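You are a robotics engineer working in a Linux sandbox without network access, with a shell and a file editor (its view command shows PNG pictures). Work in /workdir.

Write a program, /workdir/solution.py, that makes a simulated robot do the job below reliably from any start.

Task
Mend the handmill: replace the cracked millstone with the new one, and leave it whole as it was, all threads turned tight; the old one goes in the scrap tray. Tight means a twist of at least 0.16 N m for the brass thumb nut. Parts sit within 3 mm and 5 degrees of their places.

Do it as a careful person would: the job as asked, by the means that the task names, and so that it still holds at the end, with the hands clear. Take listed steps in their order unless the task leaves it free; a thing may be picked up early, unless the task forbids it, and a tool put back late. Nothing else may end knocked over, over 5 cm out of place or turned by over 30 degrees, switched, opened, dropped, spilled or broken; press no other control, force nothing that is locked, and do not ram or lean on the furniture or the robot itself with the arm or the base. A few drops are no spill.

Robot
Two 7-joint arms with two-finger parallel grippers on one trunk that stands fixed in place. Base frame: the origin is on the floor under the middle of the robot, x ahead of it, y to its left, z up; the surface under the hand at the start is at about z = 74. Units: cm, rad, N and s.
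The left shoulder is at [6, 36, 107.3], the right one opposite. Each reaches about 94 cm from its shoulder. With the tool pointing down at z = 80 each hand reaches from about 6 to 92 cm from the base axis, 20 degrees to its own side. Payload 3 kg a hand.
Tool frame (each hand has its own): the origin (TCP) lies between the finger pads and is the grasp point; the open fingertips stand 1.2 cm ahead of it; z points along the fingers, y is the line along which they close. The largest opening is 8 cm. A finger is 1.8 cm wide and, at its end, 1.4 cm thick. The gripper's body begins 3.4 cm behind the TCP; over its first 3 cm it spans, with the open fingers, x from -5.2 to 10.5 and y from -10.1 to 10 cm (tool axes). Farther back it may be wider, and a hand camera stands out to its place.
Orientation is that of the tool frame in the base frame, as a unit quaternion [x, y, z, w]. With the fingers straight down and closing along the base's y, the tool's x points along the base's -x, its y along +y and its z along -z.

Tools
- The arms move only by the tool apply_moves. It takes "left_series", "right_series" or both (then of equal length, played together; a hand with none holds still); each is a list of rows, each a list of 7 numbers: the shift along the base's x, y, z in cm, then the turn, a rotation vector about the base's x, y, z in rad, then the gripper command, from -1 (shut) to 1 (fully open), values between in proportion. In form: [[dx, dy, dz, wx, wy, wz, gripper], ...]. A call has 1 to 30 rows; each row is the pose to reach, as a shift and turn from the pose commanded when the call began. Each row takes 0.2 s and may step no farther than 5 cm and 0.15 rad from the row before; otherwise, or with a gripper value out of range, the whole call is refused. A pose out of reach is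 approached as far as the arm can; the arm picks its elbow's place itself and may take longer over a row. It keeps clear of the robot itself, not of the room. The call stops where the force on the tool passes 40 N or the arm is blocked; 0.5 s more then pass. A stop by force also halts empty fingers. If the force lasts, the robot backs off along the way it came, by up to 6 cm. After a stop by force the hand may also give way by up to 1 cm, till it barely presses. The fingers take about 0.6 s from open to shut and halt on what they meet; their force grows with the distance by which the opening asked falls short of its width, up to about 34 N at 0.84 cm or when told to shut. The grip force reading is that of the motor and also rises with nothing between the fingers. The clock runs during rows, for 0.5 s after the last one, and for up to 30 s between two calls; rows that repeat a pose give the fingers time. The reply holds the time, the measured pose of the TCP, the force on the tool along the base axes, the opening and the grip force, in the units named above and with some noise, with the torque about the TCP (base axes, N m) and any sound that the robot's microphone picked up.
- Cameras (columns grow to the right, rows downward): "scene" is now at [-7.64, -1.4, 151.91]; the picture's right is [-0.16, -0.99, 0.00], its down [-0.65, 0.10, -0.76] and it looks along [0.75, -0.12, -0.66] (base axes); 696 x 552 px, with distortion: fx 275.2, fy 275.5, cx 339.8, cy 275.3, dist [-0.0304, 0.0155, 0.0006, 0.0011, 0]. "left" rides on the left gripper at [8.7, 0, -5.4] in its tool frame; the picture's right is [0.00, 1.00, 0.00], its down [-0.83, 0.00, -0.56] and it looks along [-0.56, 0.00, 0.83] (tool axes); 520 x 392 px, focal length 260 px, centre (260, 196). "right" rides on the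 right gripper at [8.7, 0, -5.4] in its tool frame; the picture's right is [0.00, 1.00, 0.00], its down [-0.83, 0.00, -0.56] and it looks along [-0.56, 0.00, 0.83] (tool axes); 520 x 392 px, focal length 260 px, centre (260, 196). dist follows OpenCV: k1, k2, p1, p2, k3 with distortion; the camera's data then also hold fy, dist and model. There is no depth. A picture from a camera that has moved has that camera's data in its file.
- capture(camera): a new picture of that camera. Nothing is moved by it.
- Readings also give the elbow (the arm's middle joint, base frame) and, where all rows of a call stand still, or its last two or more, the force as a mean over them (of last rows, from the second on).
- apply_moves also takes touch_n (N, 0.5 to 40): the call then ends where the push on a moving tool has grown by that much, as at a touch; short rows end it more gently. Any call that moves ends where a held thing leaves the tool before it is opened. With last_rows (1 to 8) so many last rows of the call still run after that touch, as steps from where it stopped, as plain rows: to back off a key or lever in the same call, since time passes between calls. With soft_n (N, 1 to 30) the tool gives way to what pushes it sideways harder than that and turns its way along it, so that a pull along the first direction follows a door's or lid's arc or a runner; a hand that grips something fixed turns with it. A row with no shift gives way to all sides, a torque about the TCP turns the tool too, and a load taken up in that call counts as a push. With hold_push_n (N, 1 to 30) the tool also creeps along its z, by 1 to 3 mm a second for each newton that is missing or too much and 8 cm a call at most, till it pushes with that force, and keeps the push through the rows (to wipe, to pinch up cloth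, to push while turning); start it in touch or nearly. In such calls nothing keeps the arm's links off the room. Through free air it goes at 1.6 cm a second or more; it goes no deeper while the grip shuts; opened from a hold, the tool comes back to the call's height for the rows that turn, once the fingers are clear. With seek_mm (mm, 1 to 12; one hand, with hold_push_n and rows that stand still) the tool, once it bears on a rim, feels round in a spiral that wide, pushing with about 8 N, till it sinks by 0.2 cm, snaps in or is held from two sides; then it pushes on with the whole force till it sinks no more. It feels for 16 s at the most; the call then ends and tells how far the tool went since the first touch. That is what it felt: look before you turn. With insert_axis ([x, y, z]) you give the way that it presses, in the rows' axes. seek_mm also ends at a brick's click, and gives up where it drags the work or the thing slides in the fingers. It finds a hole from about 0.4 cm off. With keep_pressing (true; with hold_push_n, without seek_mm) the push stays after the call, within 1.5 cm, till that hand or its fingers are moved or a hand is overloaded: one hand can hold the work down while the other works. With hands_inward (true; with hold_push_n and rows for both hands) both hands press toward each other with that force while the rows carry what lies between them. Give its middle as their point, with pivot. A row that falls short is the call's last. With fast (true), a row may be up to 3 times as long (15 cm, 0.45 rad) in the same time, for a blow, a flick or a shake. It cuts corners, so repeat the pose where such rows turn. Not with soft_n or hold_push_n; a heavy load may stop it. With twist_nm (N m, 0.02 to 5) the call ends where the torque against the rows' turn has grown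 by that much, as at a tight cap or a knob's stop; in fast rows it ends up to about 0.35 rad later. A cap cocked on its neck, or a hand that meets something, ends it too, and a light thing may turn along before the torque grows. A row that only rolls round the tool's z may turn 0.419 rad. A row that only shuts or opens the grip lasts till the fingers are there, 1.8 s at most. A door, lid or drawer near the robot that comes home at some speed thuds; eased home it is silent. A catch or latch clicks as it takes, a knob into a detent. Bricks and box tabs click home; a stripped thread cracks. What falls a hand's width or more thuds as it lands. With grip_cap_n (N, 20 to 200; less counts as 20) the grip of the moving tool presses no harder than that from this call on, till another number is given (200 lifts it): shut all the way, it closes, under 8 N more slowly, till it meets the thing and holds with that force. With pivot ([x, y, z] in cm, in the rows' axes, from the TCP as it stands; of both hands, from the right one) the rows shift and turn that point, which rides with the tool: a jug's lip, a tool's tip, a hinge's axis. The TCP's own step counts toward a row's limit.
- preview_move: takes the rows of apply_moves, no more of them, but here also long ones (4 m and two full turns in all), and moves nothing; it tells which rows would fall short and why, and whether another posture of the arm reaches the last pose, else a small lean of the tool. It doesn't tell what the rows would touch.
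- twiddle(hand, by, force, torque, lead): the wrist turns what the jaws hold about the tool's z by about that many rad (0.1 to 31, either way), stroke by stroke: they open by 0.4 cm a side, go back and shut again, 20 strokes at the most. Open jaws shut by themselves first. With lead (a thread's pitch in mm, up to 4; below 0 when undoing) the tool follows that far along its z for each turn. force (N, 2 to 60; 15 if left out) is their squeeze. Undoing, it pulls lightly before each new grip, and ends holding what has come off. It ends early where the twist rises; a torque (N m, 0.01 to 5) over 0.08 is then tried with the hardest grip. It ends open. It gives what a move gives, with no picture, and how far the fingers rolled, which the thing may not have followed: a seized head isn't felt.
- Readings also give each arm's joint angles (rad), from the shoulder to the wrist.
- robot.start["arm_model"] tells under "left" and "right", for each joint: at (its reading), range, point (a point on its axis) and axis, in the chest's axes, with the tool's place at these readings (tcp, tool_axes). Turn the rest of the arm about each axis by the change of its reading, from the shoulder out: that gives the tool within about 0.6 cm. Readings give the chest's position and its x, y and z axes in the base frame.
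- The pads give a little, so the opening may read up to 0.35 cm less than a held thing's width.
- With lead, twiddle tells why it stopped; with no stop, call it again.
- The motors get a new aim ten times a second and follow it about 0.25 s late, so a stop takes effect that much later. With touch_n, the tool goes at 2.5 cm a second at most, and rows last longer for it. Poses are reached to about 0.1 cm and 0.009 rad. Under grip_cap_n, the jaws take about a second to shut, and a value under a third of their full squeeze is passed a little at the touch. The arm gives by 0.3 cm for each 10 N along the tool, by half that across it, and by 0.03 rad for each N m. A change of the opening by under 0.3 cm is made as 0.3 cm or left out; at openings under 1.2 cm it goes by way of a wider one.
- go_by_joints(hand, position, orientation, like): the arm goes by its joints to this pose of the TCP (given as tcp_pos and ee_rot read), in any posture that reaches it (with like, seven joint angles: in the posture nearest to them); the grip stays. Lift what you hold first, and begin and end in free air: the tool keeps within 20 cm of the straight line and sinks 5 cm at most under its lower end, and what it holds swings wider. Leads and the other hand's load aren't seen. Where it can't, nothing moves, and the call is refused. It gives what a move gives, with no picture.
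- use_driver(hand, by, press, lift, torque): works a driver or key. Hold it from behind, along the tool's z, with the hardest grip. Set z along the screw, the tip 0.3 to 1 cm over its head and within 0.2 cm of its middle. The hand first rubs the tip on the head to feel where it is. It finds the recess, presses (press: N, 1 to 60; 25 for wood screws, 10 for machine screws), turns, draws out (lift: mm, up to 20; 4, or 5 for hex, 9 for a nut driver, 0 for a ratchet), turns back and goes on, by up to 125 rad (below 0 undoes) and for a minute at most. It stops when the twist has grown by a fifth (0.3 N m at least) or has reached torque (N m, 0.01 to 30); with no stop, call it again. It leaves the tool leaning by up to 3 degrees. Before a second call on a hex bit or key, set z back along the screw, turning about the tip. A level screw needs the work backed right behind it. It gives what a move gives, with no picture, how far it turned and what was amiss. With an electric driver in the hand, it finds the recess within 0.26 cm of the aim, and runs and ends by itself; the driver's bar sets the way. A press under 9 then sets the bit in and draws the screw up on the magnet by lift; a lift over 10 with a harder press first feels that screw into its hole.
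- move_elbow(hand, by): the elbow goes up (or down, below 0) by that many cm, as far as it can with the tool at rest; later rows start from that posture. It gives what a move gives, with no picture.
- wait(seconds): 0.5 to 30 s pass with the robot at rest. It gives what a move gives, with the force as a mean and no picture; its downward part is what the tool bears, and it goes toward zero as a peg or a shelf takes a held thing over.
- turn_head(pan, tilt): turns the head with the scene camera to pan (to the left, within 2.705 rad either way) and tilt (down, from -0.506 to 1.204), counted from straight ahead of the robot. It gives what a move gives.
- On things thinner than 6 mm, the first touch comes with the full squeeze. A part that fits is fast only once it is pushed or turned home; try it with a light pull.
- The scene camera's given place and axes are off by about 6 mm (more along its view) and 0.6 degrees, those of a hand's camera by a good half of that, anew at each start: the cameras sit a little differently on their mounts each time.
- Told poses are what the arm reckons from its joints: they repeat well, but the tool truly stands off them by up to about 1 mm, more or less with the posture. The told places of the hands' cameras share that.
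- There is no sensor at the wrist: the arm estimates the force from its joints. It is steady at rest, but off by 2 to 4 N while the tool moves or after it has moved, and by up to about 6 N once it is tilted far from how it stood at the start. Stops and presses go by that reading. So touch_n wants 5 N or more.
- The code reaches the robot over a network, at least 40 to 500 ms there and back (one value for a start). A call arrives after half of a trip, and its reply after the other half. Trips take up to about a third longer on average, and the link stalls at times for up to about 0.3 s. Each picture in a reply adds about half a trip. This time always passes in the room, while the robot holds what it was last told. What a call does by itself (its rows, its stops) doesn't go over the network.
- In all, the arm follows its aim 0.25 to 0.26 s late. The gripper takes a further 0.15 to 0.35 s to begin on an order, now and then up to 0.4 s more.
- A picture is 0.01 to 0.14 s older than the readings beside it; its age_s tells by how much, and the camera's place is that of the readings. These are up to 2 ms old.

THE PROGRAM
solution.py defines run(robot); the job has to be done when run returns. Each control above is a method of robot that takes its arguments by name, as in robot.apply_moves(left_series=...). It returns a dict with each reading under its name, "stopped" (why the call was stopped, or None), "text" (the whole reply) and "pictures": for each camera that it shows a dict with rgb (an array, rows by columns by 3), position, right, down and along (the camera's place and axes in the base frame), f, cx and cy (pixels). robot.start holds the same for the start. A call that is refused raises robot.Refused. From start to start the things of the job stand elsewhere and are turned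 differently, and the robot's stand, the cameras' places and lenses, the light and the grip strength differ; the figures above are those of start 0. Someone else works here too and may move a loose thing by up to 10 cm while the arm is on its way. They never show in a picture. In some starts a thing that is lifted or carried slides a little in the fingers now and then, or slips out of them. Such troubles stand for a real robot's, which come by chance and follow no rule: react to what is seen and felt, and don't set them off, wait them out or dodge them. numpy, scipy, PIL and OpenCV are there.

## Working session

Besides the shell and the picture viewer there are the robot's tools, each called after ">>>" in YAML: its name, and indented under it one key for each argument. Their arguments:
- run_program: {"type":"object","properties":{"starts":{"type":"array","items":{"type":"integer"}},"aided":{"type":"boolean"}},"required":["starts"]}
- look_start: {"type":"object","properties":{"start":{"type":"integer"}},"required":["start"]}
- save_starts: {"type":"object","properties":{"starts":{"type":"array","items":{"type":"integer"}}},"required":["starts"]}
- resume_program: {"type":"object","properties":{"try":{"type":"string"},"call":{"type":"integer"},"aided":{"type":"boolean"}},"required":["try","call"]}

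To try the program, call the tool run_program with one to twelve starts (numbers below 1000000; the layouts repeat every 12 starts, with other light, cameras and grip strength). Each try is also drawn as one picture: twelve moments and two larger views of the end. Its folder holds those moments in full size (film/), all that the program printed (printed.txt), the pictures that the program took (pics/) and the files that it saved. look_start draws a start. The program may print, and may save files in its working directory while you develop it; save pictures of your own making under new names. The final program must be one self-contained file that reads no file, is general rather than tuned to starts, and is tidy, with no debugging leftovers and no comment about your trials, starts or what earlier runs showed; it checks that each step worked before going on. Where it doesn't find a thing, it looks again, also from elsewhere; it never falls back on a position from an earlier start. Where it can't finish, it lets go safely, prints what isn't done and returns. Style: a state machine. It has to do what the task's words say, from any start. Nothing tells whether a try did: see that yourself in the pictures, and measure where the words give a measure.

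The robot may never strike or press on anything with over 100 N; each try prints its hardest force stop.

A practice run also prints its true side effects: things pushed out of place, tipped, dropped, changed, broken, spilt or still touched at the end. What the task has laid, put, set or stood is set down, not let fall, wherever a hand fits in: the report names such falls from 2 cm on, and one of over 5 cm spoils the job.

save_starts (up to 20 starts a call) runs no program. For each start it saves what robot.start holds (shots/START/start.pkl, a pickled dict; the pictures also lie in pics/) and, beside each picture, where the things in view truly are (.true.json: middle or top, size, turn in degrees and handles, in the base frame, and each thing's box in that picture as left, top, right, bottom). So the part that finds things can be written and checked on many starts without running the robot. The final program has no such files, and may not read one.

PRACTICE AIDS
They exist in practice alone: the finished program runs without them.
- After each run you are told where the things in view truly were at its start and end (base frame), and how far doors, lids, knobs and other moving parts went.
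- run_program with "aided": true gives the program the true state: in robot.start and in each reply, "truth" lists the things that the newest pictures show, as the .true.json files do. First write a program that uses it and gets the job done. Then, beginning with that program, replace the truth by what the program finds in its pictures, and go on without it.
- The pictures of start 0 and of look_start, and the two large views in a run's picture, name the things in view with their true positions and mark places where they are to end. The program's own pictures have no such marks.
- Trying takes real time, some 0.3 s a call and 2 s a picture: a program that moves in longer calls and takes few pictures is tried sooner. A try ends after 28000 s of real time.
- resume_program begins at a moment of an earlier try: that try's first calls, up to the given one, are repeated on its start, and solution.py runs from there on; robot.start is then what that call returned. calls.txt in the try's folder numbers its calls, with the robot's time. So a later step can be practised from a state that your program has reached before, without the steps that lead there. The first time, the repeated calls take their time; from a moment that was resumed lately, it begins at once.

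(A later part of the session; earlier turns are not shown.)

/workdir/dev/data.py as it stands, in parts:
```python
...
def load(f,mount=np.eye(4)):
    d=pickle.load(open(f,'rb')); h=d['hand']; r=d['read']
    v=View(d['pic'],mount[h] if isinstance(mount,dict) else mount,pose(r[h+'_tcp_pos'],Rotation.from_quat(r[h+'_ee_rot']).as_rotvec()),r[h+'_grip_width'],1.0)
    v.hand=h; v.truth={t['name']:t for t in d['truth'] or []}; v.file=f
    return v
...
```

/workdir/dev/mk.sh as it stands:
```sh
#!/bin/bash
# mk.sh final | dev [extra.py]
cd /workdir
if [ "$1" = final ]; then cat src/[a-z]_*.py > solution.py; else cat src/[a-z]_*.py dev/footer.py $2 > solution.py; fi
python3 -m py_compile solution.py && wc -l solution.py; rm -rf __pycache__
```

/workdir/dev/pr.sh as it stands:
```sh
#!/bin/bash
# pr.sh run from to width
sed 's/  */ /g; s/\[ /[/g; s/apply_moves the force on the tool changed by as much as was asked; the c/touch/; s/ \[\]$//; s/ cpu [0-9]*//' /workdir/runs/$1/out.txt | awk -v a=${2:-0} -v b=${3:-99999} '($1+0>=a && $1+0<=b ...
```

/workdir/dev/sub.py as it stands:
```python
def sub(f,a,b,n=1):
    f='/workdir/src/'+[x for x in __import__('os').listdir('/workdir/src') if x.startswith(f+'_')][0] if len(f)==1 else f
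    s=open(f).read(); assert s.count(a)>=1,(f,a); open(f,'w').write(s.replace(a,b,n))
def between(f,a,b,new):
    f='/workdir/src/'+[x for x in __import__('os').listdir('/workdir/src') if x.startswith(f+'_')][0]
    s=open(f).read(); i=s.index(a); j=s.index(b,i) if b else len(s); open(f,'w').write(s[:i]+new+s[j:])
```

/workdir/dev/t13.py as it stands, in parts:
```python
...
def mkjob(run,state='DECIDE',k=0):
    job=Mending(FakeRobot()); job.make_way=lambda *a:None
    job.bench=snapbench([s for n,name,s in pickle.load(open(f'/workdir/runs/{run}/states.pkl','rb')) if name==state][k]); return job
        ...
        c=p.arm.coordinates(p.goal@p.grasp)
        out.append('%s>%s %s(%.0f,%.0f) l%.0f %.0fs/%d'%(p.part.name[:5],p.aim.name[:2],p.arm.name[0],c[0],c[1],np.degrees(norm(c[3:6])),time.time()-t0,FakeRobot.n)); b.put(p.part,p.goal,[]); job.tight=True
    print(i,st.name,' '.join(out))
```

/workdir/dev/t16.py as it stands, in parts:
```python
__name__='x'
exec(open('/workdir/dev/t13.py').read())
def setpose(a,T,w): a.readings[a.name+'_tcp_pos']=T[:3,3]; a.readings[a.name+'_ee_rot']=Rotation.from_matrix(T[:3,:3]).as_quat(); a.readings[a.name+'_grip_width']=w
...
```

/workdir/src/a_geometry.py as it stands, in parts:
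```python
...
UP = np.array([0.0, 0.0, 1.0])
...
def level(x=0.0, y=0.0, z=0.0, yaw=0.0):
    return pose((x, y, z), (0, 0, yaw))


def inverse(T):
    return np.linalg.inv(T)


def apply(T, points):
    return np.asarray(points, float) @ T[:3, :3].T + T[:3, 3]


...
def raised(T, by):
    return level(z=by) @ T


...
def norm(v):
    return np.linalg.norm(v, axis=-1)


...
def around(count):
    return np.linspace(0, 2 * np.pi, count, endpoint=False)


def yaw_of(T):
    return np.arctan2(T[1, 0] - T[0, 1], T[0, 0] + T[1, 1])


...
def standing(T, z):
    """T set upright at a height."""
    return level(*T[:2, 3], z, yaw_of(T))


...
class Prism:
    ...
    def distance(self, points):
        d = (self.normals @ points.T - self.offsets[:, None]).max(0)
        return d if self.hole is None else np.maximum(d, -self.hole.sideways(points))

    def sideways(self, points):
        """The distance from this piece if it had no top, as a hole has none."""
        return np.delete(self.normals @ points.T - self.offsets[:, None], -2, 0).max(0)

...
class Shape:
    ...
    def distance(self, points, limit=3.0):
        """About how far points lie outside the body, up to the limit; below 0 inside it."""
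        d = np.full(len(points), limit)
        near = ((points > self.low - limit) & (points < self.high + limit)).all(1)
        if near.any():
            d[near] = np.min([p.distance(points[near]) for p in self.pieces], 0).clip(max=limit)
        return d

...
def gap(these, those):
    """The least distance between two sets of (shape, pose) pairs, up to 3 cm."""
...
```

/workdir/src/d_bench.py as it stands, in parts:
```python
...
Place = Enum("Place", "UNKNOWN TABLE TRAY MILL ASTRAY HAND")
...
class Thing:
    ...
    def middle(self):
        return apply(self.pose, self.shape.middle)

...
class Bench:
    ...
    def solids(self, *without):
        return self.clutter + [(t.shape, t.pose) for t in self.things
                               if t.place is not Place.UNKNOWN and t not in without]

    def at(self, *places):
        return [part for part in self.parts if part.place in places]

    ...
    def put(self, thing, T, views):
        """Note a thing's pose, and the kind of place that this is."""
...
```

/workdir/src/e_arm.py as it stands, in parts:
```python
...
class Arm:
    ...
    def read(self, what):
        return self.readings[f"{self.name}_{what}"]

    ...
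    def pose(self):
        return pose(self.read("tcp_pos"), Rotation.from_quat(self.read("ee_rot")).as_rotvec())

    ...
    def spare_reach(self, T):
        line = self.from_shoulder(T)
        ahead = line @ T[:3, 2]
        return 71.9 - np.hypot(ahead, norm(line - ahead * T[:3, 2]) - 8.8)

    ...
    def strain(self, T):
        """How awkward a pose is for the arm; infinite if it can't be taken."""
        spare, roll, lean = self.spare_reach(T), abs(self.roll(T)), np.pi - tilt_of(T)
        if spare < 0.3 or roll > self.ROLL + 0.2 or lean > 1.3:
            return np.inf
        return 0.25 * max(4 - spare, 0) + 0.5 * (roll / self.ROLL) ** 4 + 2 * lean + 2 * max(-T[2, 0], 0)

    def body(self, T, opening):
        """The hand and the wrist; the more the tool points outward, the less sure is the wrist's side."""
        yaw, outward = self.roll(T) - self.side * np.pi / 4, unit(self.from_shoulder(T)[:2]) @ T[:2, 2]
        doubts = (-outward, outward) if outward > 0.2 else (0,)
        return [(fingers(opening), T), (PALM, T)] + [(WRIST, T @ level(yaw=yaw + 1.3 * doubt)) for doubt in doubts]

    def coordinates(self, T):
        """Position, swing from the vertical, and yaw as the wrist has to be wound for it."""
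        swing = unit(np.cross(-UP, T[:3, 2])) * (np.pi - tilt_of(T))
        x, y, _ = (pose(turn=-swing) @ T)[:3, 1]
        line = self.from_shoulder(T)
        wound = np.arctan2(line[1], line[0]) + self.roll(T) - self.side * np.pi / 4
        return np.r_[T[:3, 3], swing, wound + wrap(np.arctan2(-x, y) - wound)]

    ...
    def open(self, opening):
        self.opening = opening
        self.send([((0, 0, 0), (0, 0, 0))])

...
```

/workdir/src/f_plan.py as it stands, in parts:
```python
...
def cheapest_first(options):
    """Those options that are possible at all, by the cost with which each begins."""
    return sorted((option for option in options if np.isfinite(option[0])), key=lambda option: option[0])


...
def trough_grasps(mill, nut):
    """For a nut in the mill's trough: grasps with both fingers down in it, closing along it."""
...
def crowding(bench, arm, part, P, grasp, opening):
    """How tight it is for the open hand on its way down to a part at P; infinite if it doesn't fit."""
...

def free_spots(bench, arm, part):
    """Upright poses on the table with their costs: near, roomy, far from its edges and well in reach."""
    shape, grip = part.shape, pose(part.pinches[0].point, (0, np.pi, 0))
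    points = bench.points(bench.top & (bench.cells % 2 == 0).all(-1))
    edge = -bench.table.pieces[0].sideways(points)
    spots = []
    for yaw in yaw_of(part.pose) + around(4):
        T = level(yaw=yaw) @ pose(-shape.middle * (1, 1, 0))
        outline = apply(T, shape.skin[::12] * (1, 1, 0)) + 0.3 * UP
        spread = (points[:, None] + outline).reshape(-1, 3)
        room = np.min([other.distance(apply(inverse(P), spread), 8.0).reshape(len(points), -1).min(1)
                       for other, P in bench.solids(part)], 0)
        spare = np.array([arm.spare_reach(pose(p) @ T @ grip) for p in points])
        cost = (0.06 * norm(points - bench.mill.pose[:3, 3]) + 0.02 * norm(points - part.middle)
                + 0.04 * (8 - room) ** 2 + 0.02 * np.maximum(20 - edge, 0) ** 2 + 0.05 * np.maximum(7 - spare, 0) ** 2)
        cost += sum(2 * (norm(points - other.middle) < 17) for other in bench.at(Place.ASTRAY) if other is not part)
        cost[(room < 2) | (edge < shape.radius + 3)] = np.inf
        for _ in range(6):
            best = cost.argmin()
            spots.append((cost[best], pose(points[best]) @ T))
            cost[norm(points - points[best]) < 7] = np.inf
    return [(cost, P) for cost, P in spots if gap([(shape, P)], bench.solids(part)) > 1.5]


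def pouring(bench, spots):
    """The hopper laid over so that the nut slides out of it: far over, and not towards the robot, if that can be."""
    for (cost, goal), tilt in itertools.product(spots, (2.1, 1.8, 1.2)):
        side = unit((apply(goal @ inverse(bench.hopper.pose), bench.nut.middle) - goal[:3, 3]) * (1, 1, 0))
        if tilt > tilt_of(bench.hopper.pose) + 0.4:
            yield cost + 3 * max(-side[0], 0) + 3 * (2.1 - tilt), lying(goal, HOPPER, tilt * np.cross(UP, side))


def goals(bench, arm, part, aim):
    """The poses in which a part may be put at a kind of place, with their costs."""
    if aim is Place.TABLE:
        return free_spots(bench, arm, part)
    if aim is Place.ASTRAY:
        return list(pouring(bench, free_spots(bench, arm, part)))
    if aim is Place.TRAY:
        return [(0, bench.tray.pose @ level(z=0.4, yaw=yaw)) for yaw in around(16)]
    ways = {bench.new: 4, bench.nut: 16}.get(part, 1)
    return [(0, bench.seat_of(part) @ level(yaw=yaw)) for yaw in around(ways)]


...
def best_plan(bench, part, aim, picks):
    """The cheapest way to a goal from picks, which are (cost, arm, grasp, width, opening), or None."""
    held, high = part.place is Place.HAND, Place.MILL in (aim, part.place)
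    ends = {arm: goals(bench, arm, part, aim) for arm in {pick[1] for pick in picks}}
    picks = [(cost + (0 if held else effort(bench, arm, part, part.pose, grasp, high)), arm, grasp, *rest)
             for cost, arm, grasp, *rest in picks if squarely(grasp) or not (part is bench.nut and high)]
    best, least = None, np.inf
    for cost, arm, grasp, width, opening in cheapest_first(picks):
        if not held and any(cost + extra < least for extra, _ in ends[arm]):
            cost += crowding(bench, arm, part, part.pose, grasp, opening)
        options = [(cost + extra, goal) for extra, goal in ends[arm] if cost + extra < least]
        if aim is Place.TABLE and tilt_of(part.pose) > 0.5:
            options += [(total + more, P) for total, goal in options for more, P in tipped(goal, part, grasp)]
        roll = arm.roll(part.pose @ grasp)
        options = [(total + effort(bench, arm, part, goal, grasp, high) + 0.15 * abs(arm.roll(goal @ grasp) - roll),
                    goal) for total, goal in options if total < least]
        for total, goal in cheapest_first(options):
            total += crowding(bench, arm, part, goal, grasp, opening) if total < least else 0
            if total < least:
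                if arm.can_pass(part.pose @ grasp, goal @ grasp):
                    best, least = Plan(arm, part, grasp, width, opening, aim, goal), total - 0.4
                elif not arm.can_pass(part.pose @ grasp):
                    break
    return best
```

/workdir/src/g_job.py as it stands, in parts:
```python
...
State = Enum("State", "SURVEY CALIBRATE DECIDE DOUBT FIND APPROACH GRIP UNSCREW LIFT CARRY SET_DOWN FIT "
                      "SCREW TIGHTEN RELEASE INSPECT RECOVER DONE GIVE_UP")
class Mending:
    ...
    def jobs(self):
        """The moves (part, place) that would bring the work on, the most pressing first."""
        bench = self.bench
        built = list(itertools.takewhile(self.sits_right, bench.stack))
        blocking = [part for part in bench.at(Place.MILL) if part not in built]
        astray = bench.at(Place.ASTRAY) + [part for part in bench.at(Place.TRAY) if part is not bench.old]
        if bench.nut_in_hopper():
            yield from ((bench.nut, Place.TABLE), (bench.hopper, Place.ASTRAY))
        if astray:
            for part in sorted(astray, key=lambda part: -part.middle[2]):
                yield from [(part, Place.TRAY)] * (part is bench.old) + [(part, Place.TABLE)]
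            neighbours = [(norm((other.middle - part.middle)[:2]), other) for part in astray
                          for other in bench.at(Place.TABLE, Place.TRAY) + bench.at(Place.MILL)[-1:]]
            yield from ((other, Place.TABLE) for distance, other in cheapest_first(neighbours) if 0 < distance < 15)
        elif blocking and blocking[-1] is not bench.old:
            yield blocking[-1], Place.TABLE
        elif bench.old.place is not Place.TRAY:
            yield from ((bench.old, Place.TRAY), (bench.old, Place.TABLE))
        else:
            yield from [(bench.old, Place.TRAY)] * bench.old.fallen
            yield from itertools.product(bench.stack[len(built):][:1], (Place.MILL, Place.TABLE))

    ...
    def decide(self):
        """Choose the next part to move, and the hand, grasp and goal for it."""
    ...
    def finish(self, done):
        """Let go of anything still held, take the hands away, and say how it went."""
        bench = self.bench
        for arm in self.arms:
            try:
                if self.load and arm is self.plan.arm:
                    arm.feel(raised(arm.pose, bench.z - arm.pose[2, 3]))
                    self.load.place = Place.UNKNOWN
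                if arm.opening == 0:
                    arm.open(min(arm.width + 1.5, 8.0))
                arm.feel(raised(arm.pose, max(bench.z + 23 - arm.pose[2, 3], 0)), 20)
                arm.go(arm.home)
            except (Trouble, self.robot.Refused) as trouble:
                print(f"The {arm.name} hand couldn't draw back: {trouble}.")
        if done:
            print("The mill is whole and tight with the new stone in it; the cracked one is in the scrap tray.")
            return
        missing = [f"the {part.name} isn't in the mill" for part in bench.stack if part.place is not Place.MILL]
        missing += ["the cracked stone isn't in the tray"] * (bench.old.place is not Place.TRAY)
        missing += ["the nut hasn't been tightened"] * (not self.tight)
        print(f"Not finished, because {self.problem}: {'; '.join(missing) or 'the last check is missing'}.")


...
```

```bash
cd /workdir; dev/pr.sh 026_start28 120 235 140 | grep -E "plan |locate|!!|False|TEST DROP|short|tray" | head -16; echo; dev/pr.sh 026_start35 0 999 150 | grep -E "locate|!!|False|TEST DROP|short" | tail -n +4 | head -12; echo;  dev/pr.sh 026_start29 0 999 130 | grep -E "plan |locate|!!|False|TEST DROP|short" | tail -n +4 | cut -c1-110 | head -40
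```

```text
132 290 plan thumb nut TABLE None
134 290 plan cracked stone TABLE left pick [72.27 0.01 83.1 0.01 -0.63 -3.13] put [74.01 47.38 77.98 0.63 0.01 -1.56] g [-0. -0.62 3.95] op 
159 352 plan thumb nut TABLE left pick [74.27 6.61 77.83 -0. 0. -1.76] put [66.19 37.95 76.3 -0.03 -0.48 -0.18] g [0.46 0.33 1.46] op 4.1 ti
169 378 plan thumb nut TABLE left pick [74.24 6.66 78.28 -0.2 0.04 -1.75] put [79.91 21.37 76.12 0.48 -0.02 -1.73] g [0.76 -0.51 0.73] op 4.
195 440 plan cracked stone TRAY None
196 440 plan cracked stone TABLE left pick [74.04 47.98 77.67 0. -0. 0. ] put [74. 48. 77.68 0. -0. 0. ] g [-0. 0. 3.65] op 7.0 tip 0 cpu_ 7
217 477 plan cracked stone TRAY None
218 477 plan cracked stone TABLE left pick [74.03 47.98 77.66 0. -0. 0. ] put [74. 48. 77.68 0. -0. 0. ] g [-0. 0. 3.65] op 7.0 tip 0 cpu_ 7

75 144 TEST DROP thumb nut [70.64 10.71 92.88]
76 147 !! Trouble('a part slipped from the fingers')
85 159 locate thumb nut True sup 0.53 ag 1.43 [69.54 11.11 76.87] yaw 71.6 tilt 56.0 | err(0) [0.04 0.11 -0.23] yaw -0.0 tt 60
99 200 TEST DROP hopper [74.82 21.9 86.28]
100 204 !! Trouble('a part slipped from the fingers')
109 219 locate hopper True sup 0.64 ag 1.69 [74.99 22.74 76.85] yaw 89.6 tilt 0.6 | err(0) [-0.01 0.04 -0.15] yaw -0.4 tt 0
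170 358 !! Trouble('the thumb nut sticks')
180 377 locate thumb nut True sup 0.51 ag 1.37 [69.57 11.2 76.85] yaw 57.1 tilt 48.6 | err(0) [-0.03 0.1 -0.15] yaw -0.0 tt 55

23 50 plan thumb nut TABLE right pick [73.07 -9.97 90.15 0. -0. 1.18] put [74. -26. 75.3 0. -0. 1.18] g [0. 0.
87 170 plan hopper TABLE right pick [73.09 -9.97 87.62 0. -0. 1.17] put [74. -60. 78.85 0. -0. 1.17] g [0. 0. 
111 215 plan crank TABLE right pick [73.05 -17.95 87.34 -0. 0. -0. ] put [80.95 -23.99 80.15 -0. 0. -1.57] g [
132 252 plan cracked stone TRAY right pick [72.43 -9.99 82.89 -0. -0.63 3.14] put [73.33 -40.03 78.35 -0.27 -0
157 301 plan new stone MILL left pick [77.96 9.1 77.95 0.53 -0.34 -2.15] put [72.47 -9.94 82.88 -0. -0.63 -3.1
167 318 TEST DROP new stone [75.09 -0.99 96.13]
168 323 !! Trouble('a part slipped from the fingers')
180 344 locate new stone True sup 0.65 ag 1.71 [87.23 21.38 75.87] yaw -108.8 tilt 0.5 | err(0) [0.13 0.18 -0.
191 373 locate new stone True sup 0.81 ag 2.05 [87.22 21.05 76.17] yaw -109.0 tilt 0.0 | err(0) [0.12 -0.15 -0
194 386 plan new stone MILL None
195 386 plan new stone TABLE left pick [86.91 21.16 78.07 -0.1 -0.3 -0.33] put [75.69 14.11 78.05 -0.1 -0.3 -0
215 424 plan new stone MILL left pick [75.8 13.41 77.92 0.59 -0.21 -1.91] put [72.47 -9.94 82.88 -0. -0.63 -3.
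242 472 plan crank MILL right pick [80.98 -24. 80.16 0. -0. 1.57] put [73.07 -18.16 87.46 0. 0. 3.14] g [8. 0.
267 514 plan hopper MILL right pick [74.02 -59.96 78.84 0. -0. 0.38] put [73.05 -9.97 87.65 0. -0. 0.39] g [0.
292 558 plan thumb nut MILL right pick [74.06 -26.03 75.32 0. -0. 0.81] put [73.07 -10.04 90.13 0. -0. 1.18] g
302 573 TEST DROP thumb nut [73.35 -15.41 93.61]
303 578 !! Trouble('a part slipped from the fingers')
312 590 locate thumb nut True sup 0.67 ag 1.76 [78.72 -14.27 77.06] yaw 21.0 tilt 89.9 | err(0) [0.02 0.03 -0.
315 602 plan thumb nut TABLE None
317 602 plan hopper TABLE left pick [73.07 -10.04 87.63 -0.01 -0.31 -3.17] put [74. 12. 78.85 0.31 -0.01 -1.59
336 649 plan thumb nut TABLE None
337 649 plan crank TABLE right pick [73.12 -18.18 87.47 0. -0. 0. ] put [66.01 6.95 80.15 0. -0. 0. ] g [8. 0.
360 695 plan thumb nut TABLE None
361 695 plan new stone TABLE left pick [72.43 -9.96 82.89 0. -0.63 -3.14] put [76. 29.38 77.9 0.63 0. -1.57] g
387 750 plan thumb nut TABLE right pick [78.61 -14.26 78.01 0. 0. 2.5 ] put [73.53 -58.49 76. 0.45 -0.54 -2.21
393 766 plan thumb nut TABLE right pick [78.5 -14.15 77.77 0. 0. 2.51] put [74.17 -57.74 76.3 0.32 -0.36 0.94]
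403 783 plan thumb nut TABLE right pick [78.52 -14.13 78.1 0. 0. 2.51] put [73.57 -58.48 76.09 0.48 -0.51 -2.2
426 834 plan new stone MILL left pick [75.97 29.34 78. 0.63 0. -1.57] put [72.49 -10.17 83.02 -0. -0.63 -3.14]
451 881 plan crank MILL right pick [66.03 6.92 80.14 0. -0. 0. ] put [73.04 -18.19 87.5 -0. -0. -0.01] g [8. 0
464 900 !! Trouble('a part slipped from the fingers')
475 919 locate crank True sup 0.73 ag 1.83 [65.22 10.15 77.82] yaw -107.0 tilt 0.3 | err(0) [0.12 -0.15 0.12] 
479 933 plan crank MILL right pick [63.77 5.32 80.27 0. 0. 2.85] put [73.04 -18.19 87.5 0. 0. 3.13] g [8. 0. 6
509 979 plan hopper MILL left pick [74. 12.07 78.91 0.31 -0.01 -1.61] put [73.05 -9.93 87.63 -0. -0.31 -3.14] 
533 1023 plan thumb nut MILL right pick [73.18 -58.84 75.3 0. -0. 0.37] put [73.13 -10.14 90.25 0. -0. 1.18] g
```

```bash
cd /workdir && python3 - <<'E'
exec(open('dev/sub.py').read())
sub('g','''            for part in sorted(astray, key=lambda part: -part.middle[2]):
                yield from [(part, Place.TRAY)] * (part is bench.old) + [(part, Place.TABLE)]
            neighbours = [(norm((other.middle - part.middle)[:2]), other) for part in astray
                          for other in bench.at(Place.TABLE, Place.TRAY) + bench.at(Place.MILL)[-1:]]
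            yield from ((other, Place.TABLE) for distance, other in cheapest_first(neighbours) if 0 < distance < 15)
''','''            others = [(norm((other.middle - part.middle)[:2]), other) for part in astray
                      for other in bench.at(Place.TABLE, Place.TRAY) + bench.at(Place.MILL)[-1:]]
            in_the_way = [other for distance, other in cheapest_first(others) if 0 < distance < 15]
            for part in sorted(astray, key=lambda part: -part.middle[2]) + in_the_way:
                if part is bench.old and part.place is not Place.TRAY:
                    yield part, Place.TRAY
                yield part, Place.TABLE
''')
between('f','def free_spots','def pouring','''def free_spots(bench, arm, part):
    """Upright poses on the table with their costs: roomy, far from its edges, well in reach and on the part's way.

    A part that is on the table already is drawn ever more towards where it is to end.
    """
    shape, grip = part.shape, pose(part.pinches[0].point, (0, np.pi, 0))
    points = bench.points(bench.top & (bench.cells % 2 == 0).all(-1))
    edge = -bench.table.pieces[0].sideways(points)
    end = (bench.tray if part is bench.old else bench.mill).pose[:3, 3]
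    pull = 0.06 + 0.1 * part.moves * (part.place is Place.TABLE)
    siting = pull * norm(points - end) + 0.02 * norm(points - part.middle) + 0.02 * np.maximum(20 - edge, 0) ** 2
    siting += sum(4 * (norm(points - other.middle) < 17) for other in bench.at(Place.ASTRAY) if other is not part)
    spots = []
    for yaw in yaw_of(part.pose) + around(4):
        T = level(yaw=yaw) @ pose(-shape.middle * (1, 1, 0))
        outline = apply(T, shape.skin[::12] * (1, 1, 0)) + 0.3 * UP
        spread = (points[:, None] + outline).reshape(-1, 3)
        room = np.min([other.distance(apply(inverse(P), spread), 8.0).reshape(len(points), -1).min(1)
                       for other, P in bench.solids(part)], 0)
        spare = np.array([arm.spare_reach(pose(p) @ T @ grip) for p in points])
        cost = siting + 0.04 * (8 - room) ** 2 + 0.05 * np.maximum(7 - spare, 0) ** 2
        cost[(room < 2) | (edge < shape.radius + 3)] = np.inf
        for _ in range(6):
            best = cost.argmin()
            spots.append((cost[best], pose(points[best]) @ T))
            cost[norm(points - points[best]) < 7] = np.inf
    return [(cost, P) for cost, P in spots if gap([(shape, P)], bench.solids(part)) > 1.5]


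''')
E
grep -n "def pouring" src/f_plan.py; grep "stop " runs/026_start35/out.txt | grep -v "changed\|twiddle" | cut -c1-160; dev/pr.sh 026_start35 160 200 130 | head -22
cat > /tmp/t.py <<'E'
__name__='x'
exec(open('/workdir/dev/t13.py').read())
S=[n for n,name,s in pickle.load(open('/workdir/runs/026_start28/states.pkl','rb')) if name=='DECIDE']
job=mkjob('026_start28',k=int(sys.argv[1])); b=job.bench; out=[]; b.old.moves=int(b.old.place is Place.TABLE); print(b.nut.place,b.nut.middle)
for _ in range(12):
    st=job.decide(); p=job.plan
    if st is not State.APPROACH: break
    c=p.arm.coordinates(p.goal@p.grasp)
    out.append('%s>%s %s(%.0f,%.0f)'%(p.part.name[:5],p.aim.name[:2],p.arm.name[0],c[0],c[1])); b.put(p.part,standing(p.goal,b.z) if p.aim is Place.TABLE else p.goal,[]); job.tight=True
print(st.name,' '.join(out),flush=True)
E
(python3 /tmp/t.py -1 > /tmp/a0.txt 2>&1 & python3 /tmp/t.py 2 > /tmp/a1.txt 2>&1; wait); cat /tmp/a0.txt /tmp/a1.txt
```

```text
135:def pouring(bench, spots):
76 147     stop apply_moves TEST: the held thing left the tool [69.43 13.45 90.98] F [1.2, -1.8, 1.2] []
100 204     stop apply_moves TEST: the held thing left the tool [75.47 27.64 86.18] F [0.0, -0.1, 0.2] []
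169 357     stop apply_moves stopped in row 1 (left hand): the force on the tool passed i [69.49 10.79 78.21] F [1.2, -0.6, 1.3] []
279 548     stop apply_moves stopped in row 12 (right hand): the force on the tool change [72.91 -2.94 87.46] F [-1.1, -1.7, -0.6] []
0 0 SURVEY
162 348 confirm thumb nut True ASTRAY sup 0.67 ag 1.70 [69.55 11.11 76.96] yaw 68.9 tilt 58.0 | err(0) [0.05 0.11 -0.14] yaw -0.0 
162 348 GRIP
165 353 confirm thumb nut True ASTRAY sup 0.66 ag 1.70 [69.52 11.11 76.97] yaw 61.3 tilt 56.6 | err(0) [0.02 0.11 -0.13] yaw -0.0 
169 357 stop apply_moves stopped in row 1 (left hand): the force on the tool passed i [69.49 10.79 78.21] F [1.2, -0.6, 1.3]
169 357 LIFT
170 358 stop apply_moves stopped in row 2 (left hand): the force on the tool changed [69.62 10.88 78.32] F [-0.7, 0.2, 1.6]
170 358 !! Trouble('the thumb nut sticks')
170 358 RECOVER
173 367 DECIDE
173 367 FIND
180 377 locate thumb nut True sup 0.51 ag 1.37 [69.57 11.2 76.85] yaw 57.1 tilt 48.6 | err(0) [-0.03 0.1 -0.15] yaw -0.0 tt 55
180 377 DECIDE
184 390 plan thumb nut TABLE left pick [69.67 11. 77.96 -0. -0. -1.08] put [70.44 47.23 75.57 0.6 0.36 -1.08] g [-0.45 -0.88 1.42]
184 390 APPROACH
187 403 confirm thumb nut True ASTRAY sup 0.61 ag 1.58 [69.62 11.19 76.88] yaw 58.3 tilt 51.0 | err(0) [0.02 0.09 -0.12] yaw -0.0 
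187 403 GRIP
190 408 confirm thumb nut True ASTRAY sup 0.61 ag 1.59 [69.6 11.22 76.92] yaw 53.7 tilt 49.9 | err(0) [-0. 0.12 -0.08] yaw 0.0 tt 
192 410 LIFT
194 412 held [-0.48 -0.94 1.47] w 3.13 sup 0.57 [69.66 11.22 79.36] yaw 53.3 tilt 53.7 | err(0) [0.06 0.02 -0.24] yaw -0.0 tt 55
194 412 CARRY
197 420 SET_DOWN
Place.TABLE [79.82 20.9  74.88]
APPROACH crack>TA l(70,40) crack>TA l(70,38) crack>TA l(70,38) crack>TA l(70,38) crack>TA l(70,38) crack>TA l(70,38) crack>TA l(70,38) crack>TA l(70,38) crack>TA l(70,38) crack>TA l(70,38) crack>TA l(70,38) crack>TA l(70,38)
Place.ASTRAY [74.34  7.15 77.21]
INSPECT hoppe>TA l(80,34) crank>TA r(79,-48) crack>TR r(70,-30) thumb>TA l(72,40) new s>MI l(72,0) crank>MI r(73,-8) hoppe>MI l(73,0) thumb>MI l(73,0)
```

```bash
cd /workdir && python3 - <<'E'
exec(open('dev/sub.py').read())
sub('g','''                if part is bench.old and part.place is not Place.TRAY:
                    yield part, Place.TRAY
                yield part, Place.TABLE
        elif blocking and blocking[-1] is not bench.old:
            yield blocking[-1], Place.TABLE
        elif bench.old.place is not Place.TRAY:
            yield from ((bench.old, Place.TRAY), (bench.old, Place.TABLE))
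        else:
            yield from [(bench.old, Place.TRAY)] * bench.old.fallen
            yield from itertools.product(bench.stack[len(built):][:1], (Place.MILL, Place.TABLE))
''','''                yield from self.ways_aside(part)
        elif blocking:
            yield from self.ways_aside(blocking[-1])
        else:
            if bench.old.place is not Place.TRAY or bench.old.fallen:
                yield bench.old, Place.TRAY
            yield from itertools.product(bench.stack[len(built):][:1], (Place.MILL, Place.TABLE))
            if bench.old.place is not Place.TRAY:
                yield bench.old, Place.TABLE

    def ways_aside(self, part):
        if part is self.bench.old and part.place is not Place.TRAY:
            yield part, Place.TRAY
        yield part, Place.TABLE
''')
E
cat > /tmp/u.py <<'E'
__name__='x'
exec(open('/workdir/dev/t13.py').read())
for run in ('026_start28','018_start22'):
    job=mkjob(run,k=2); b=job.bench; arm=job.arms[0]; out=[]
    for c,g,w,o in trough_grasps(b.mill,b.nut):
        T=b.nut.pose@g
        if not np.isfinite(arm.strain(T)): continue
        gs=[[min(gap([arm.body(raised(T,h),o)[i]],[(t.shape,t.pose)]) for h in (0,1.6,3.2,5.4,7)) for t in (b.mill,b.old,b.crank,b.hopper,b.nut)] for i in (0,1)]
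        out.append((-np.min(gs),arm.coordinates(T)[:5],np.array(gs).ravel(),crowding(b,arm,b.nut,b.nut.pose,g,o)))
    for o in sorted(out,key=lambda o:o[0])[:3]: print(*o[1:])
E
(python3 /tmp/t.py -1 > /tmp/a0.txt 2>&1 & python3 /tmp/u.py > /tmp/a1.txt 2>&1; wait); cat /tmp/a0.txt /tmp/a1.txt
```

```text
Place.TABLE [79.82 20.9  74.88]
APPROACH new s>MI l(72,0) crank>MI r(73,-8) hoppe>MI l(73,0) thumb>MI l(73,0) crack>TA l(74,22) crack>TA l(74,22) crack>TA l(74,20) crack>TA l(74,20) crack>TA l(74,20) crack>TA l(74,20) crack>TA l(74,20) crack>TA l(74,20)
[74.34  7.   78.11 -0.39  0.07] [-0.08  0.38  1.58  2.16  0.24  2.21  1.06  1.38 -0.12  1.37] inf
[74.32  6.85 78.11 -0.39  0.07] [-0.06  0.31  1.51  2.04  0.23  2.21  1.06  1.26 -0.17  1.44] inf
[74.32  6.86 77.79 -0.39  0.07] [-0.16  0.34  1.42  2.23  0.27  1.88  0.79  1.06 -0.17  1.34] inf
[74.4   6.87 78.05 -0.39  0.08] [-0.04  0.34  1.58  2.09  0.2   2.31  1.16  1.37 -0.02  1.71] inf
[74.37  6.72 78.05 -0.39  0.08] [ 0.06  0.28  1.45  1.97  0.2   2.31  1.1   1.24 -0.08  1.7 ] inf
[74.34  6.57 78.05 -0.39  0.08] [-0.01  0.2   1.31  1.85  0.26  2.31  0.95  1.24 -0.14  1.7 ] inf
```

```bash
cd /workdir && python3 - <<'E'
exec(open('dev/sub.py').read())
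sub('f','''def free_spots(bench, arm, part):
    """Upright poses on the table with their costs: roomy, far from its edges, well in reach and on the part's way.

    A part that is on the table already is drawn ever more towards where it is to end.
    """''','''def free_spots(bench, arms, part):
    """Upright poses on the table with their costs: near, roomy, far from its edges and well in the arms' reach."""''')
sub('f','''    end = (bench.tray if part is bench.old else bench.mill).pose[:3, 3]
    pull = 0.06 + 0.1 * part.moves * (part.place is Place.TABLE)
    siting = pull * norm(points - end) + 0.02 * norm(points - part.middle) + 0.02 * np.maximum(20 - edge, 0) ** 2
''','''    siting = 0.06 * norm(points - bench.mill.pose[:3, 3]) + 0.02 * norm(points - part.middle)
    siting += 0.02 * np.maximum(20 - edge, 0) ** 2
''')
sub('f','''np.array([arm.spare_reach(pose(p) @ T @ grip) for p in points])''','''np.min([[arm.spare_reach(pose(p) @ T @ grip) for p in points] for arm in arms], 0)''')
sub('f','''def goals(bench, arm, part, aim):''','''def goals(bench, arms, part, aim):''')
sub('f','''        return free_spots(bench, arm, part)''','''        return free_spots(bench, arms, part)''')
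sub('f','''pouring(bench, free_spots(bench, arm, part))''','''pouring(bench, free_spots(bench, arms, part))''')
sub('f','''    ends = {arm: goals(bench, arm, part, aim) for arm in {pick[1] for pick in picks}}
''','''    arms, handing_over = {pick[1] for pick in picks}, part.place is Place.TABLE and not bench.at(Place.ASTRAY)
    ends = {arm: goals(bench, arms if handing_over else [arm], part, aim) for arm in arms}
''')
E
cat > /tmp/u.py <<'E'
__name__='x'
exec(open('/workdir/dev/t13.py').read())
for run,name,xy in (('025_start319','old',(74,50)),('025_start313','old',(74,56)),('025_start319','new',(84,48)),('025_start317','new',(87,21)),('025_start313','new',(70,-42))):
    job=mkjob(run,k=3); b=job.bench; out=[]; b.put(getattr(b,name),level(*xy,b.z,0.3),[])
    for _ in range(10):
        st=job.decide(); p=job.plan
        if st is not State.APPROACH: break
        c=p.arm.coordinates(p.goal@p.grasp)
        out.append('%s>%s %s(%.0f,%.0f)'%(p.part.name[:5],p.aim.name[:2],p.arm.name[0],c[0],c[1])); b.put(p.part,p.goal,[]); job.tight=True
    print(st.name,' '.join(out),flush=True)
E
(python3 /tmp/t.py -1 > /tmp/a0.txt 2>&1 & python3 /tmp/u.py > /tmp/a1.txt 2>&1; wait); cat /tmp/a0.txt /tmp/a1.txt
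```

```text
Place.TABLE [79.82 20.9  74.88]
INSPECT new s>MI l(72,0) crank>MI r(73,-8) hoppe>MI l(73,0) thumb>MI l(73,0) crack>TA l(64,20) crack>TR r(70,-30)
INSPECT new s>MI l(77,5) crank>MI r(78,-3) hoppe>MI l(78,5) thumb>MI l(78,5) crack>TA l(68,24) crack>TR r(72,-24)
INSPECT new s>MI l(72,10) crank>MI l(73,2) hoppe>MI l(73,10) thumb>MI l(73,10) crack>TA l(66,-10) crack>TR r(81,-21)
INSPECT crack>TR r(72,-24) new s>TA l(68,24) new s>MI l(77,5) crank>MI r(78,-3) hoppe>MI l(78,5) thumb>MI l(78,5)
INSPECT crack>TR r(73,-40) new s>MI l(73,-9) crank>MI r(73,-18) hoppe>MI r(73,-10) thumb>MI r(73,-10)
INSPECT crack>TR r(81,-21) new s>MI r(72,10) crank>MI l(73,2) hoppe>MI l(73,10) thumb>MI l(73,10)
```

```bash
cd /workdir && rm -rf /tmp/src_026; cp -r src /tmp/src_027; echo "SEED, MOST, P0, NEARMILL, P = 9, 3, 0.35, 0.4, {'thumb nut': 0.2}" > /tmp/cfg.py; cat dev/drops.py >> /tmp/cfg.py; dev/mk.sh dev /tmp/cfg.py
```

```text
1678 solution.py
```

>>> run_program:
  starts: [36,37,38,40,41,42,43,45,46,47]
  aided: true

```text
start 36: the program ran to its end; ended at 921 s after 454 calls; force stops 0; side effects: none; picture: runs/027_start36/film.png
truly, at the start (base frame, cm): new millstone middle [83.9, 13.8, 76.2], turned 167.0 degrees; wooden handmill crank middle [73.0, -8.0, 84.9], turned -90.0 degrees; tin handmill hopper middle [73.0, -5.0, 85.8], turned -90.0 degrees; brass thumb nut middle [73.0, -5.0, 89.7], turned -90.0 degrees; cracked millstone middle [73.0, -5.0, 81.2], turned -90.0 degrees; scrap top [73.4, -29.3, 74.4], turned -84.0 degrees; scrap tray middle [73.4, -29.3, 75.3], turned -84.0 degrees
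truly, at the end (base frame, cm): new millstone middle [73.0, -4.9, 81.2], turned 179.0 degrees; wooden handmill crank middle [72.9, -7.9, 84.9], turned -90.0 degrees; tin handmill hopper middle [73.0, -4.9, 85.8], turned -91.0 degrees; brass thumb nut middle [73.0, -5.0, 89.7], turned -75.0 degrees; cracked millstone middle [73.4, -29.9, 76.6], turned -129.0 degrees; scrap top [73.4, -29.3, 74.4], turned -84.0 degrees; scrap tray middle [73.4, -29.3, 75.3], turned -84.0 degrees
The mill is whole and tight with the new stone in it; the cracked one is in the scrap tray.

start 37: the program ran to its end; ended at 696 s after 281 calls; force stops 0; side effects: none; picture: runs/027_start37/film.png
truly, at the start (base frame, cm): new millstone middle [75.7, 37.2, 76.2], turned 8.0 degrees; wooden handmill crank middle [73.0, 7.0, 84.9], turned -90.0 degrees; tin handmill hopper middle [73.0, 10.0, 85.8], turned -90.0 degrees; brass thumb nut middle [73.0, 10.0, 89.7], turned -90.0 degrees; cracked millstone middle [73.0, 10.0, 81.2], turned -90.0 degrees; scrap top [81.2, -20.4, 74.4], turned -95.0 degrees
truly, at the end (base frame, cm): new millstone middle [70.0, 42.1, 76.2], turned 7.0 degrees; wooden handmill crank middle [79.8, 28.0, 77.0], turned -152.0 degrees; tin handmill hopper middle [74.1, 54.0, 77.0], turned -89.0 degrees; brass thumb nut middle [65.6, -7.0, 74.8], turned 5.0 degrees; cracked millstone middle [73.0, 10.0, 81.2], turned -90.0 degrees; scrap top [81.2, -20.4, 74.4], turned -95.0 degrees
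Not finished, because no hand can get at the crank: the new stone isn't in the mill; the crank isn't in the mill; the hopper isn't in the mill; the thumb nut isn't in the mill; the cracked stone isn't in the tray; the nut hasn't been tightened.

start 38: the program ran to its end; ended at 724 s after 335 calls; force stops 0; side effects: none; picture: runs/027_start38/film.png
truly, at the start (base frame, cm): new millstone middle [65.1, 21.5, 76.2], turned 154.0 degrees; wooden handmill crank middle [73.0, -3.0, 84.9], turned -90.0 degrees; tin handmill hopper middle [73.0, 0.0, 85.8], turned -90.0 degrees; brass thumb nut middle [73.0, 0.0, 89.7], turned -90.0 degrees; cracked millstone middle [73.0, 0.0, 81.2], turned -90.0 degrees; scrap top [76.7, -25.0, 74.4], turned -117.0 degrees
truly, at the end (base frame, cm): new millstone middle [73.0, -0.1, 81.2], turned 0.0 degrees; wooden handmill crank middle [73.0, -3.0, 84.9], turned -90.0 degrees; tin handmill hopper middle [73.0, -0.1, 85.8], turned -89.0 degrees; brass thumb nut middle [73.0, 0.0, 89.7], turned 2.0 degrees; cracked millstone middle [76.6, -25.0, 76.6], turned -117.0 degrees; scrap top [76.7, -25.0, 74.4], turned -117.0 degrees
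The mill is whole and tight with the new stone in it; the cracked one is in the scrap tray.

start 40: the program ran to its end; ended at 684 s after 313 calls; force stops 0; side effects: none; picture: runs/027_start40/film.png
truly, at the start (base frame, cm): new millstone middle [67.0, 22.8, 76.2], turned -60.0 degrees; wooden handmill crank middle [73.0, -3.0, 84.9], turned -90.0 degrees; tin handmill hopper middle [73.0, 0.0, 85.8], turned -90.0 degrees; brass thumb nut middle [73.0, 0.0, 89.7], turned -90.0 degrees; cracked millstone middle [73.0, 0.0, 81.2], turned -90.0 degrees; scrap top [70.7, -30.1, 74.4], turned -89.0 degrees; scrap tray middle [70.7, -30.1, 75.3], turned -89.0 degrees
truly, at the end (base frame, cm): new millstone middle [73.0, -0.1, 81.2], turned -90.0 degrees; wooden handmill crank middle [73.0, -3.0, 84.9], turned -90.0 degrees; tin handmill hopper middle [73.0, -0.1, 85.8], turned -89.0 degrees; brass thumb nut middle [73.0, 0.0, 89.7], turned -70.0 degrees; cracked millstone middle [70.7, -30.1, 76.6], turned -111.0 degrees; scrap top [70.7, -30.1, 74.4], turned -89.0 degrees; scrap tray middle [70.7, -30.1, 75.3], turned -89.0 degrees
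The mill is whole and tight with the new stone in it; the cracked one is in the scrap tray.

start 41: the program ran to its end; ended at 669 s after 327 calls; force stops 0; side effects: none; picture: runs/027_start41/film.png
truly, at the start (base frame, cm): new millstone middle [78.3, 10.0, 76.2], turned 59.0 degrees; wooden handmill crank middle [73.0, -13.0, 84.9], turned -90.0 degrees; tin handmill hopper middle [73.0, -10.0, 85.8], turned -90.0 degrees; brass thumb nut middle [73.0, -10.0, 89.7], turned -90.0 degrees; cracked millstone middle [73.0, -10.0, 81.2], turned -90.0 degrees; scrap top [73.8, -40.4, 74.4], turned -94.0 degrees; scrap tray middle [73.8, -40.4, 75.3], turned -94.0 degrees
truly, at the end (base frame, cm): new millstone middle [73.0, -10.0, 81.2], turned 0.0 degrees; wooden handmill crank middle [73.0, -13.0, 84.9], turned -90.0 degrees; tin handmill hopper middle [73.0, -10.0, 85.8], turned -92.0 degrees; brass thumb nut middle [73.0, -10.0, 89.7], turned -77.0 degrees; cracked millstone middle [73.9, -40.7, 76.6], turned -116.0 degrees; scrap top [73.8, -40.4, 74.4], turned -94.0 degrees
The mill is whole and tight with the new stone in it; the cracked one is in the scrap tray.

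start 42: the program ran to its end; ended at 810 s after 390 calls; force stops 0; side effects: none; picture: runs/027_start42/film.png
truly, at the start (base frame, cm): new millstone middle [67.4, 32.2, 76.2], turned 50.0 degrees; wooden handmill crank middle [73.0, 7.0, 84.9], turned -90.0 degrees; tin handmill hopper middle [73.0, 10.0, 85.8], turned -90.0 degrees; brass thumb nut middle [73.0, 10.0, 89.7], turned -90.0 degrees; cracked millstone middle [73.0, 10.0, 81.2], turned -90.0 degrees; scrap top [75.0, -16.7, 74.4], turned -71.0 degrees; scrap tray middle [75.0, -16.7, 75.3], turned -71.0 degrees
truly, at the end (base frame, cm): new millstone middle [72.9, 9.9, 81.2], turned -90.0 degrees; wooden handmill crank middle [73.0, 7.0, 84.9], turned -90.0 degrees; tin handmill hopper middle [72.9, 9.9, 85.8], turned -89.0 degrees; brass thumb nut middle [73.0, 10.0, 89.7], turned 130.0 degrees; cracked millstone middle [74.8, -16.7, 76.6], turned -116.0 degrees; scrap top [75.0, -16.7, 74.4], turned -71.0 degrees
The mill is whole and tight with the new stone in it; the cracked one is in the scrap tray.

start 43: the program ran to its end; ended at 1100 s after 526 calls; force stops 1, the hardest at 48 N; side effects: none; picture: runs/027_start43/film.png
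truly, at the start (base frame, cm): new millstone middle [71.6, 25.9, 76.2], turned -49.0 degrees; wooden handmill crank middle [78.0, 2.0, 84.9], turned -90.0 degrees; tin handmill hopper middle [78.0, 5.0, 85.8], turned -90.0 degrees; brass thumb nut middle [78.0, 5.0, 89.7], turned -90.0 degrees; cracked millstone middle [78.0, 5.0, 81.2], turned -90.0 degrees; scrap top [73.5, -24.5, 74.4], turned -64.0 degrees; scrap tray middle [73.5, -24.5, 75.3], turned -64.0 degrees
truly, at the end (base frame, cm): new millstone middle [77.9, 4.9, 81.2], turned -90.0 degrees; wooden handmill crank middle [78.0, 2.0, 84.9], turned -90.0 degrees; tin handmill hopper middle [78.0, 5.0, 85.8], turned -90.0 degrees; brass thumb nut middle [78.0, 5.0, 89.7], turned -137.0 degrees; cracked millstone middle [73.8, -24.6, 76.6], turned -109.0 degrees; scrap top [73.5, -24.5, 74.4], turned -64.0 degrees; scrap tray middle [73.5, -24.5, 75.3], turned -64.0 degrees
The mill is whole and tight with the new stone in it; the cracked one is in the scrap tray.

start 45: the program ran to its end; ended at 812 s after 434 calls; force stops 0; side effects: pw quern nut on the floor; picture: runs/027_start45/film.png
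truly, at the start (base frame, cm): new millstone middle [67.0, 29.8, 76.2], turned -54.0 degrees; wooden handmill crank middle [73.0, -3.0, 84.9], turned -90.0 degrees; tin handmill hopper middle [73.0, 0.0, 85.8], turned -90.0 degrees; brass thumb nut middle [73.0, 0.0, 89.7], turned -90.0 degrees; cracked millstone middle [73.0, 0.0, 81.2], turned -90.0 degrees; scrap top [82.2, -28.6, 74.4], turned -59.0 degrees
truly, at the end (base frame, cm): new millstone middle [72.9, 0.0, 81.2], turned -180.0 degrees; wooden handmill crank middle [73.0, -3.0, 84.9], turned -90.0 degrees; tin handmill hopper middle [73.0, 0.0, 85.8], turned -89.0 degrees; cracked millstone middle [81.6, -29.3, 76.6], turned -127.0 degrees; scrap top [82.2, -28.6, 74.4], turned -59.0 degrees
The left hand couldn't draw back: 1.0025 is not a number from -1 to 1.
Not finished, because 1.0025 is not a number from -1 to 1: the thumb nut isn't in the mill; the nut hasn't been tightened.

start 46: the program ran to its end; ended at 1092 s after 522 calls; force stops 0; side effects: none; picture: runs/027_start46/film.png
truly, at the start (base frame, cm): new millstone middle [66.0, 25.4, 76.2], turned 84.0 degrees; wooden handmill crank middle [73.0, -3.0, 84.9], turned -90.0 degrees; tin handmill hopper middle [73.0, 0.0, 85.8], turned -90.0 degrees; brass thumb nut middle [73.0, 0.0, 89.7], turned -90.0 degrees; cracked millstone middle [73.0, 0.0, 81.2], turned -90.0 degrees; scrap top [72.1, -27.0, 74.4], turned -61.0 degrees; scrap tray middle [72.1, -27.0, 75.3], turned -61.0 degrees
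truly, at the end (base frame, cm): new millstone middle [73.0, 0.0, 81.2], turned 0.0 degrees; wooden handmill crank middle [73.0, -3.0, 84.9], turned -90.0 degrees; tin handmill hopper middle [73.0, 0.0, 85.8], turned -89.0 degrees; brass thumb nut middle [73.0, 0.0, 89.7], turned 105.0 degrees; cracked millstone middle [71.6, -27.0, 76.6], turned -129.0 degrees; scrap top [72.1, -27.0, 74.4], turned -61.0 degrees; scrap tray middle [72.1, -27.0, 75.3], turned -61.0 degrees
The mill is whole and tight with the new stone in it; the cracked one is in the scrap tray.

start 47: the program ran to its end; ended at 604 s after 284 calls; force stops 0; side effects: none; picture: runs/027_start47/film.png
truly, at the start (base frame, cm): new millstone middle [74.2, 33.2, 76.2], turned 133.0 degrees; wooden handmill crank middle [73.0, 2.0, 84.9], turned -90.0 degrees; tin handmill hopper middle [73.0, 5.0, 85.8], turned -90.0 degrees; brass thumb nut middle [73.0, 5.0, 89.7], turned -90.0 degrees; cracked millstone middle [73.0, 5.0, 81.2], turned -90.0 degrees; scrap top [67.0, -25.4, 74.4], turned -76.0 degrees
truly, at the end (base frame, cm): new millstone middle [73.0, 5.0, 81.2], turned 90.0 degrees; wooden handmill crank middle [73.0, 2.1, 84.9], turned -90.0 degrees; tin handmill hopper middle [73.0, 5.0, 85.8], turned -89.0 degrees; brass thumb nut middle [73.0, 5.0, 89.7], turned -54.0 degrees; cracked millstone middle [67.0, -25.3, 76.6], turned -122.0 degrees; scrap top [67.0, -25.4, 74.4], turned -76.0 degrees; scrap tray middle [67.0, -25.4, 75.3], turned -76.0 degrees
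The mill is whole and tight with the new stone in it; the cracked one is in the scrap tray.
```

```bash
cd /workdir && python3 - <<'E'
exec(open('dev/sub.py').read())
sub('e','''        self.opening = opening
''','''        self.opening = min(opening, 8.0)
''')
sub('g','arm.open(min(arm.width + 1.5, 8.0))','arm.open(arm.width + 1.5)')
E
dev/pr.sh 027_start45 230 999 125 | grep -E "plan |locate|!!|False|TEST DROP|short|heard" | head -14; echo; dev/pr.sh 027_start37 100 999 125 | grep -E "plan crank|locate|!!|False|TEST DROP|short" | head -8; echo; dev/pr.sh 027_start43 0 999 125 | grep -B5 -A2 "passed i" | head -12
```

```text
230 432 locate new stone True sup 0.80 ag 2.02 [66.75 29.86 76.11] yaw 127.8 tilt 0.3 | err(0) [0.15 -0.04 -0.09] yaw -0.2 tt
234 445 plan new stone MILL left pick [67.14 29.37 77.86 0.5 0.39 -0.91] put [72.43 -0.04 82.93 -0. -0.63 -3.14] g [-0.62 0. 
261 496 plan crank MILL right pick [76.32 -50.64 80.18 0. -0. 1.02] put [73.09 -8.14 87.35 0. -0. 0. ] g [8. 0. 6.2] op 4.4 t
264 501 confirm crank False UNKNOWN sup 0.15 ag 0.47 [72.02 -47.99 77.73] yaw -31.7 tilt 0.0 | err(0) [-4.68 3.41 0.03] yaw -
271 512 locate crank True sup 0.64 ag 1.63 [76.68 -51.46 77.73] yaw -31.2 tilt 0.0 | err(0) [-0.02 -0.06 0.03] yaw -0.2 tt 0
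275 525 plan crank MILL right pick [81. -54.08 80.18 0. -0. 1.03] put [73.09 -8.14 87.35 0. -0. 0. ] g [8. 0. 6.2] op 4.4 tip
300 568 plan hopper MILL right pick [69.73 -19.72 78.88 0. -0. 1.03] put [73.07 -0.03 87.68 0. 0. 2.35] g [0. 0. 4.9] op 2.7 
324 610 plan thumb nut MILL left pick [75.96 17.99 75.33 -0. -0. -1.18] put [73.06 -0.05 90.16 -0. 0. -1.57] g [0. 0. 1.35] o
337 628 TEST DROP thumb nut [74.66 10.02 88.99]
338 631 heard: thud
338 631 !! Trouble('a part slipped from the fingers')
339 633 heard: thud, thud
347 645 locate thumb nut False sup 0.24 ag 0.50 [74.49 6.98 92.03] yaw -17.1 tilt 20.8 | err(0) [85.89 -235.52 90.43] yaw 0.0
357 668 locate thumb nut False sup 0.39 ag 0.81 [73.17 -0.15 89.41] yaw -17.1 tilt 3.9 | err(0) [84.57 -242.65 87.81] yaw 0.0

135 322 plan crank TABLE left pick [72.99 1.94 87.42 0. -0. 0. ] put [78.95 25.99 80.21 -0. -0. -1.57] g [8. 0. 6.2] op 4.4 t
145 342 TEST DROP crank [78.02 21.92 88.76]
146 348 !! Trouble('a part slipped from the fingers')
156 369 locate crank True sup 0.56 ag 1.48 [79.68 28.06 76.98] yaw -174.7 tilt 94.1 | err(0) [-0.12 0.06 -0.02] yaw -22.7 tt 
159 384 plan crank TABLE None
173 408 TEST DROP thumb nut [68.86 23.21 86.8 ]
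174 412 !! Trouble('a part slipped from the fingers')
183 429 locate thumb nut True sup 0.77 ag 1.90 [69.87 26.49 74.87] yaw 100.7 tilt 180.0 | err(10) [-0.33 0.39 -2.53] yaw 0.0 

169 347 LIFT
171 348 held [-1.37 -0.52 -2.06] w 3.21 sup 0.15 [73.17 10.77 77.3 ] yaw 104.7 tilt 146.0 | err(0) [0.27 -0.03 -2.6 ] yaw 0.0
171 348 CARRY
174 361 SET_DOWN
175 361 held [-1.35 -0.52 -1.23] w 3.21 sup 0.06 [76.83 51.74 77.73] yaw -62.4 tilt 121.9 | err(0) [0.33 0.04 -2.57] yaw 0.0 
176 364 stop apply_moves stopped in row 6 (left hand): the force on the tool passed i [76.38 51.91 78.38] F [2.1, 1.6, -3.3]
176 364 !! Trouble("the left hand didn't get through: stopped in row 6 (left hand): the force on the tool passed its limit at
176 364 RECOVER
178 365 plan thumb nut TABLE left pick [76.4 51.9 79.86 -1.1 -0.85 2.3 ] put [76.88 51.37 77.42 -1.14 -0.5 1.79] g [-1.35 -0.
```

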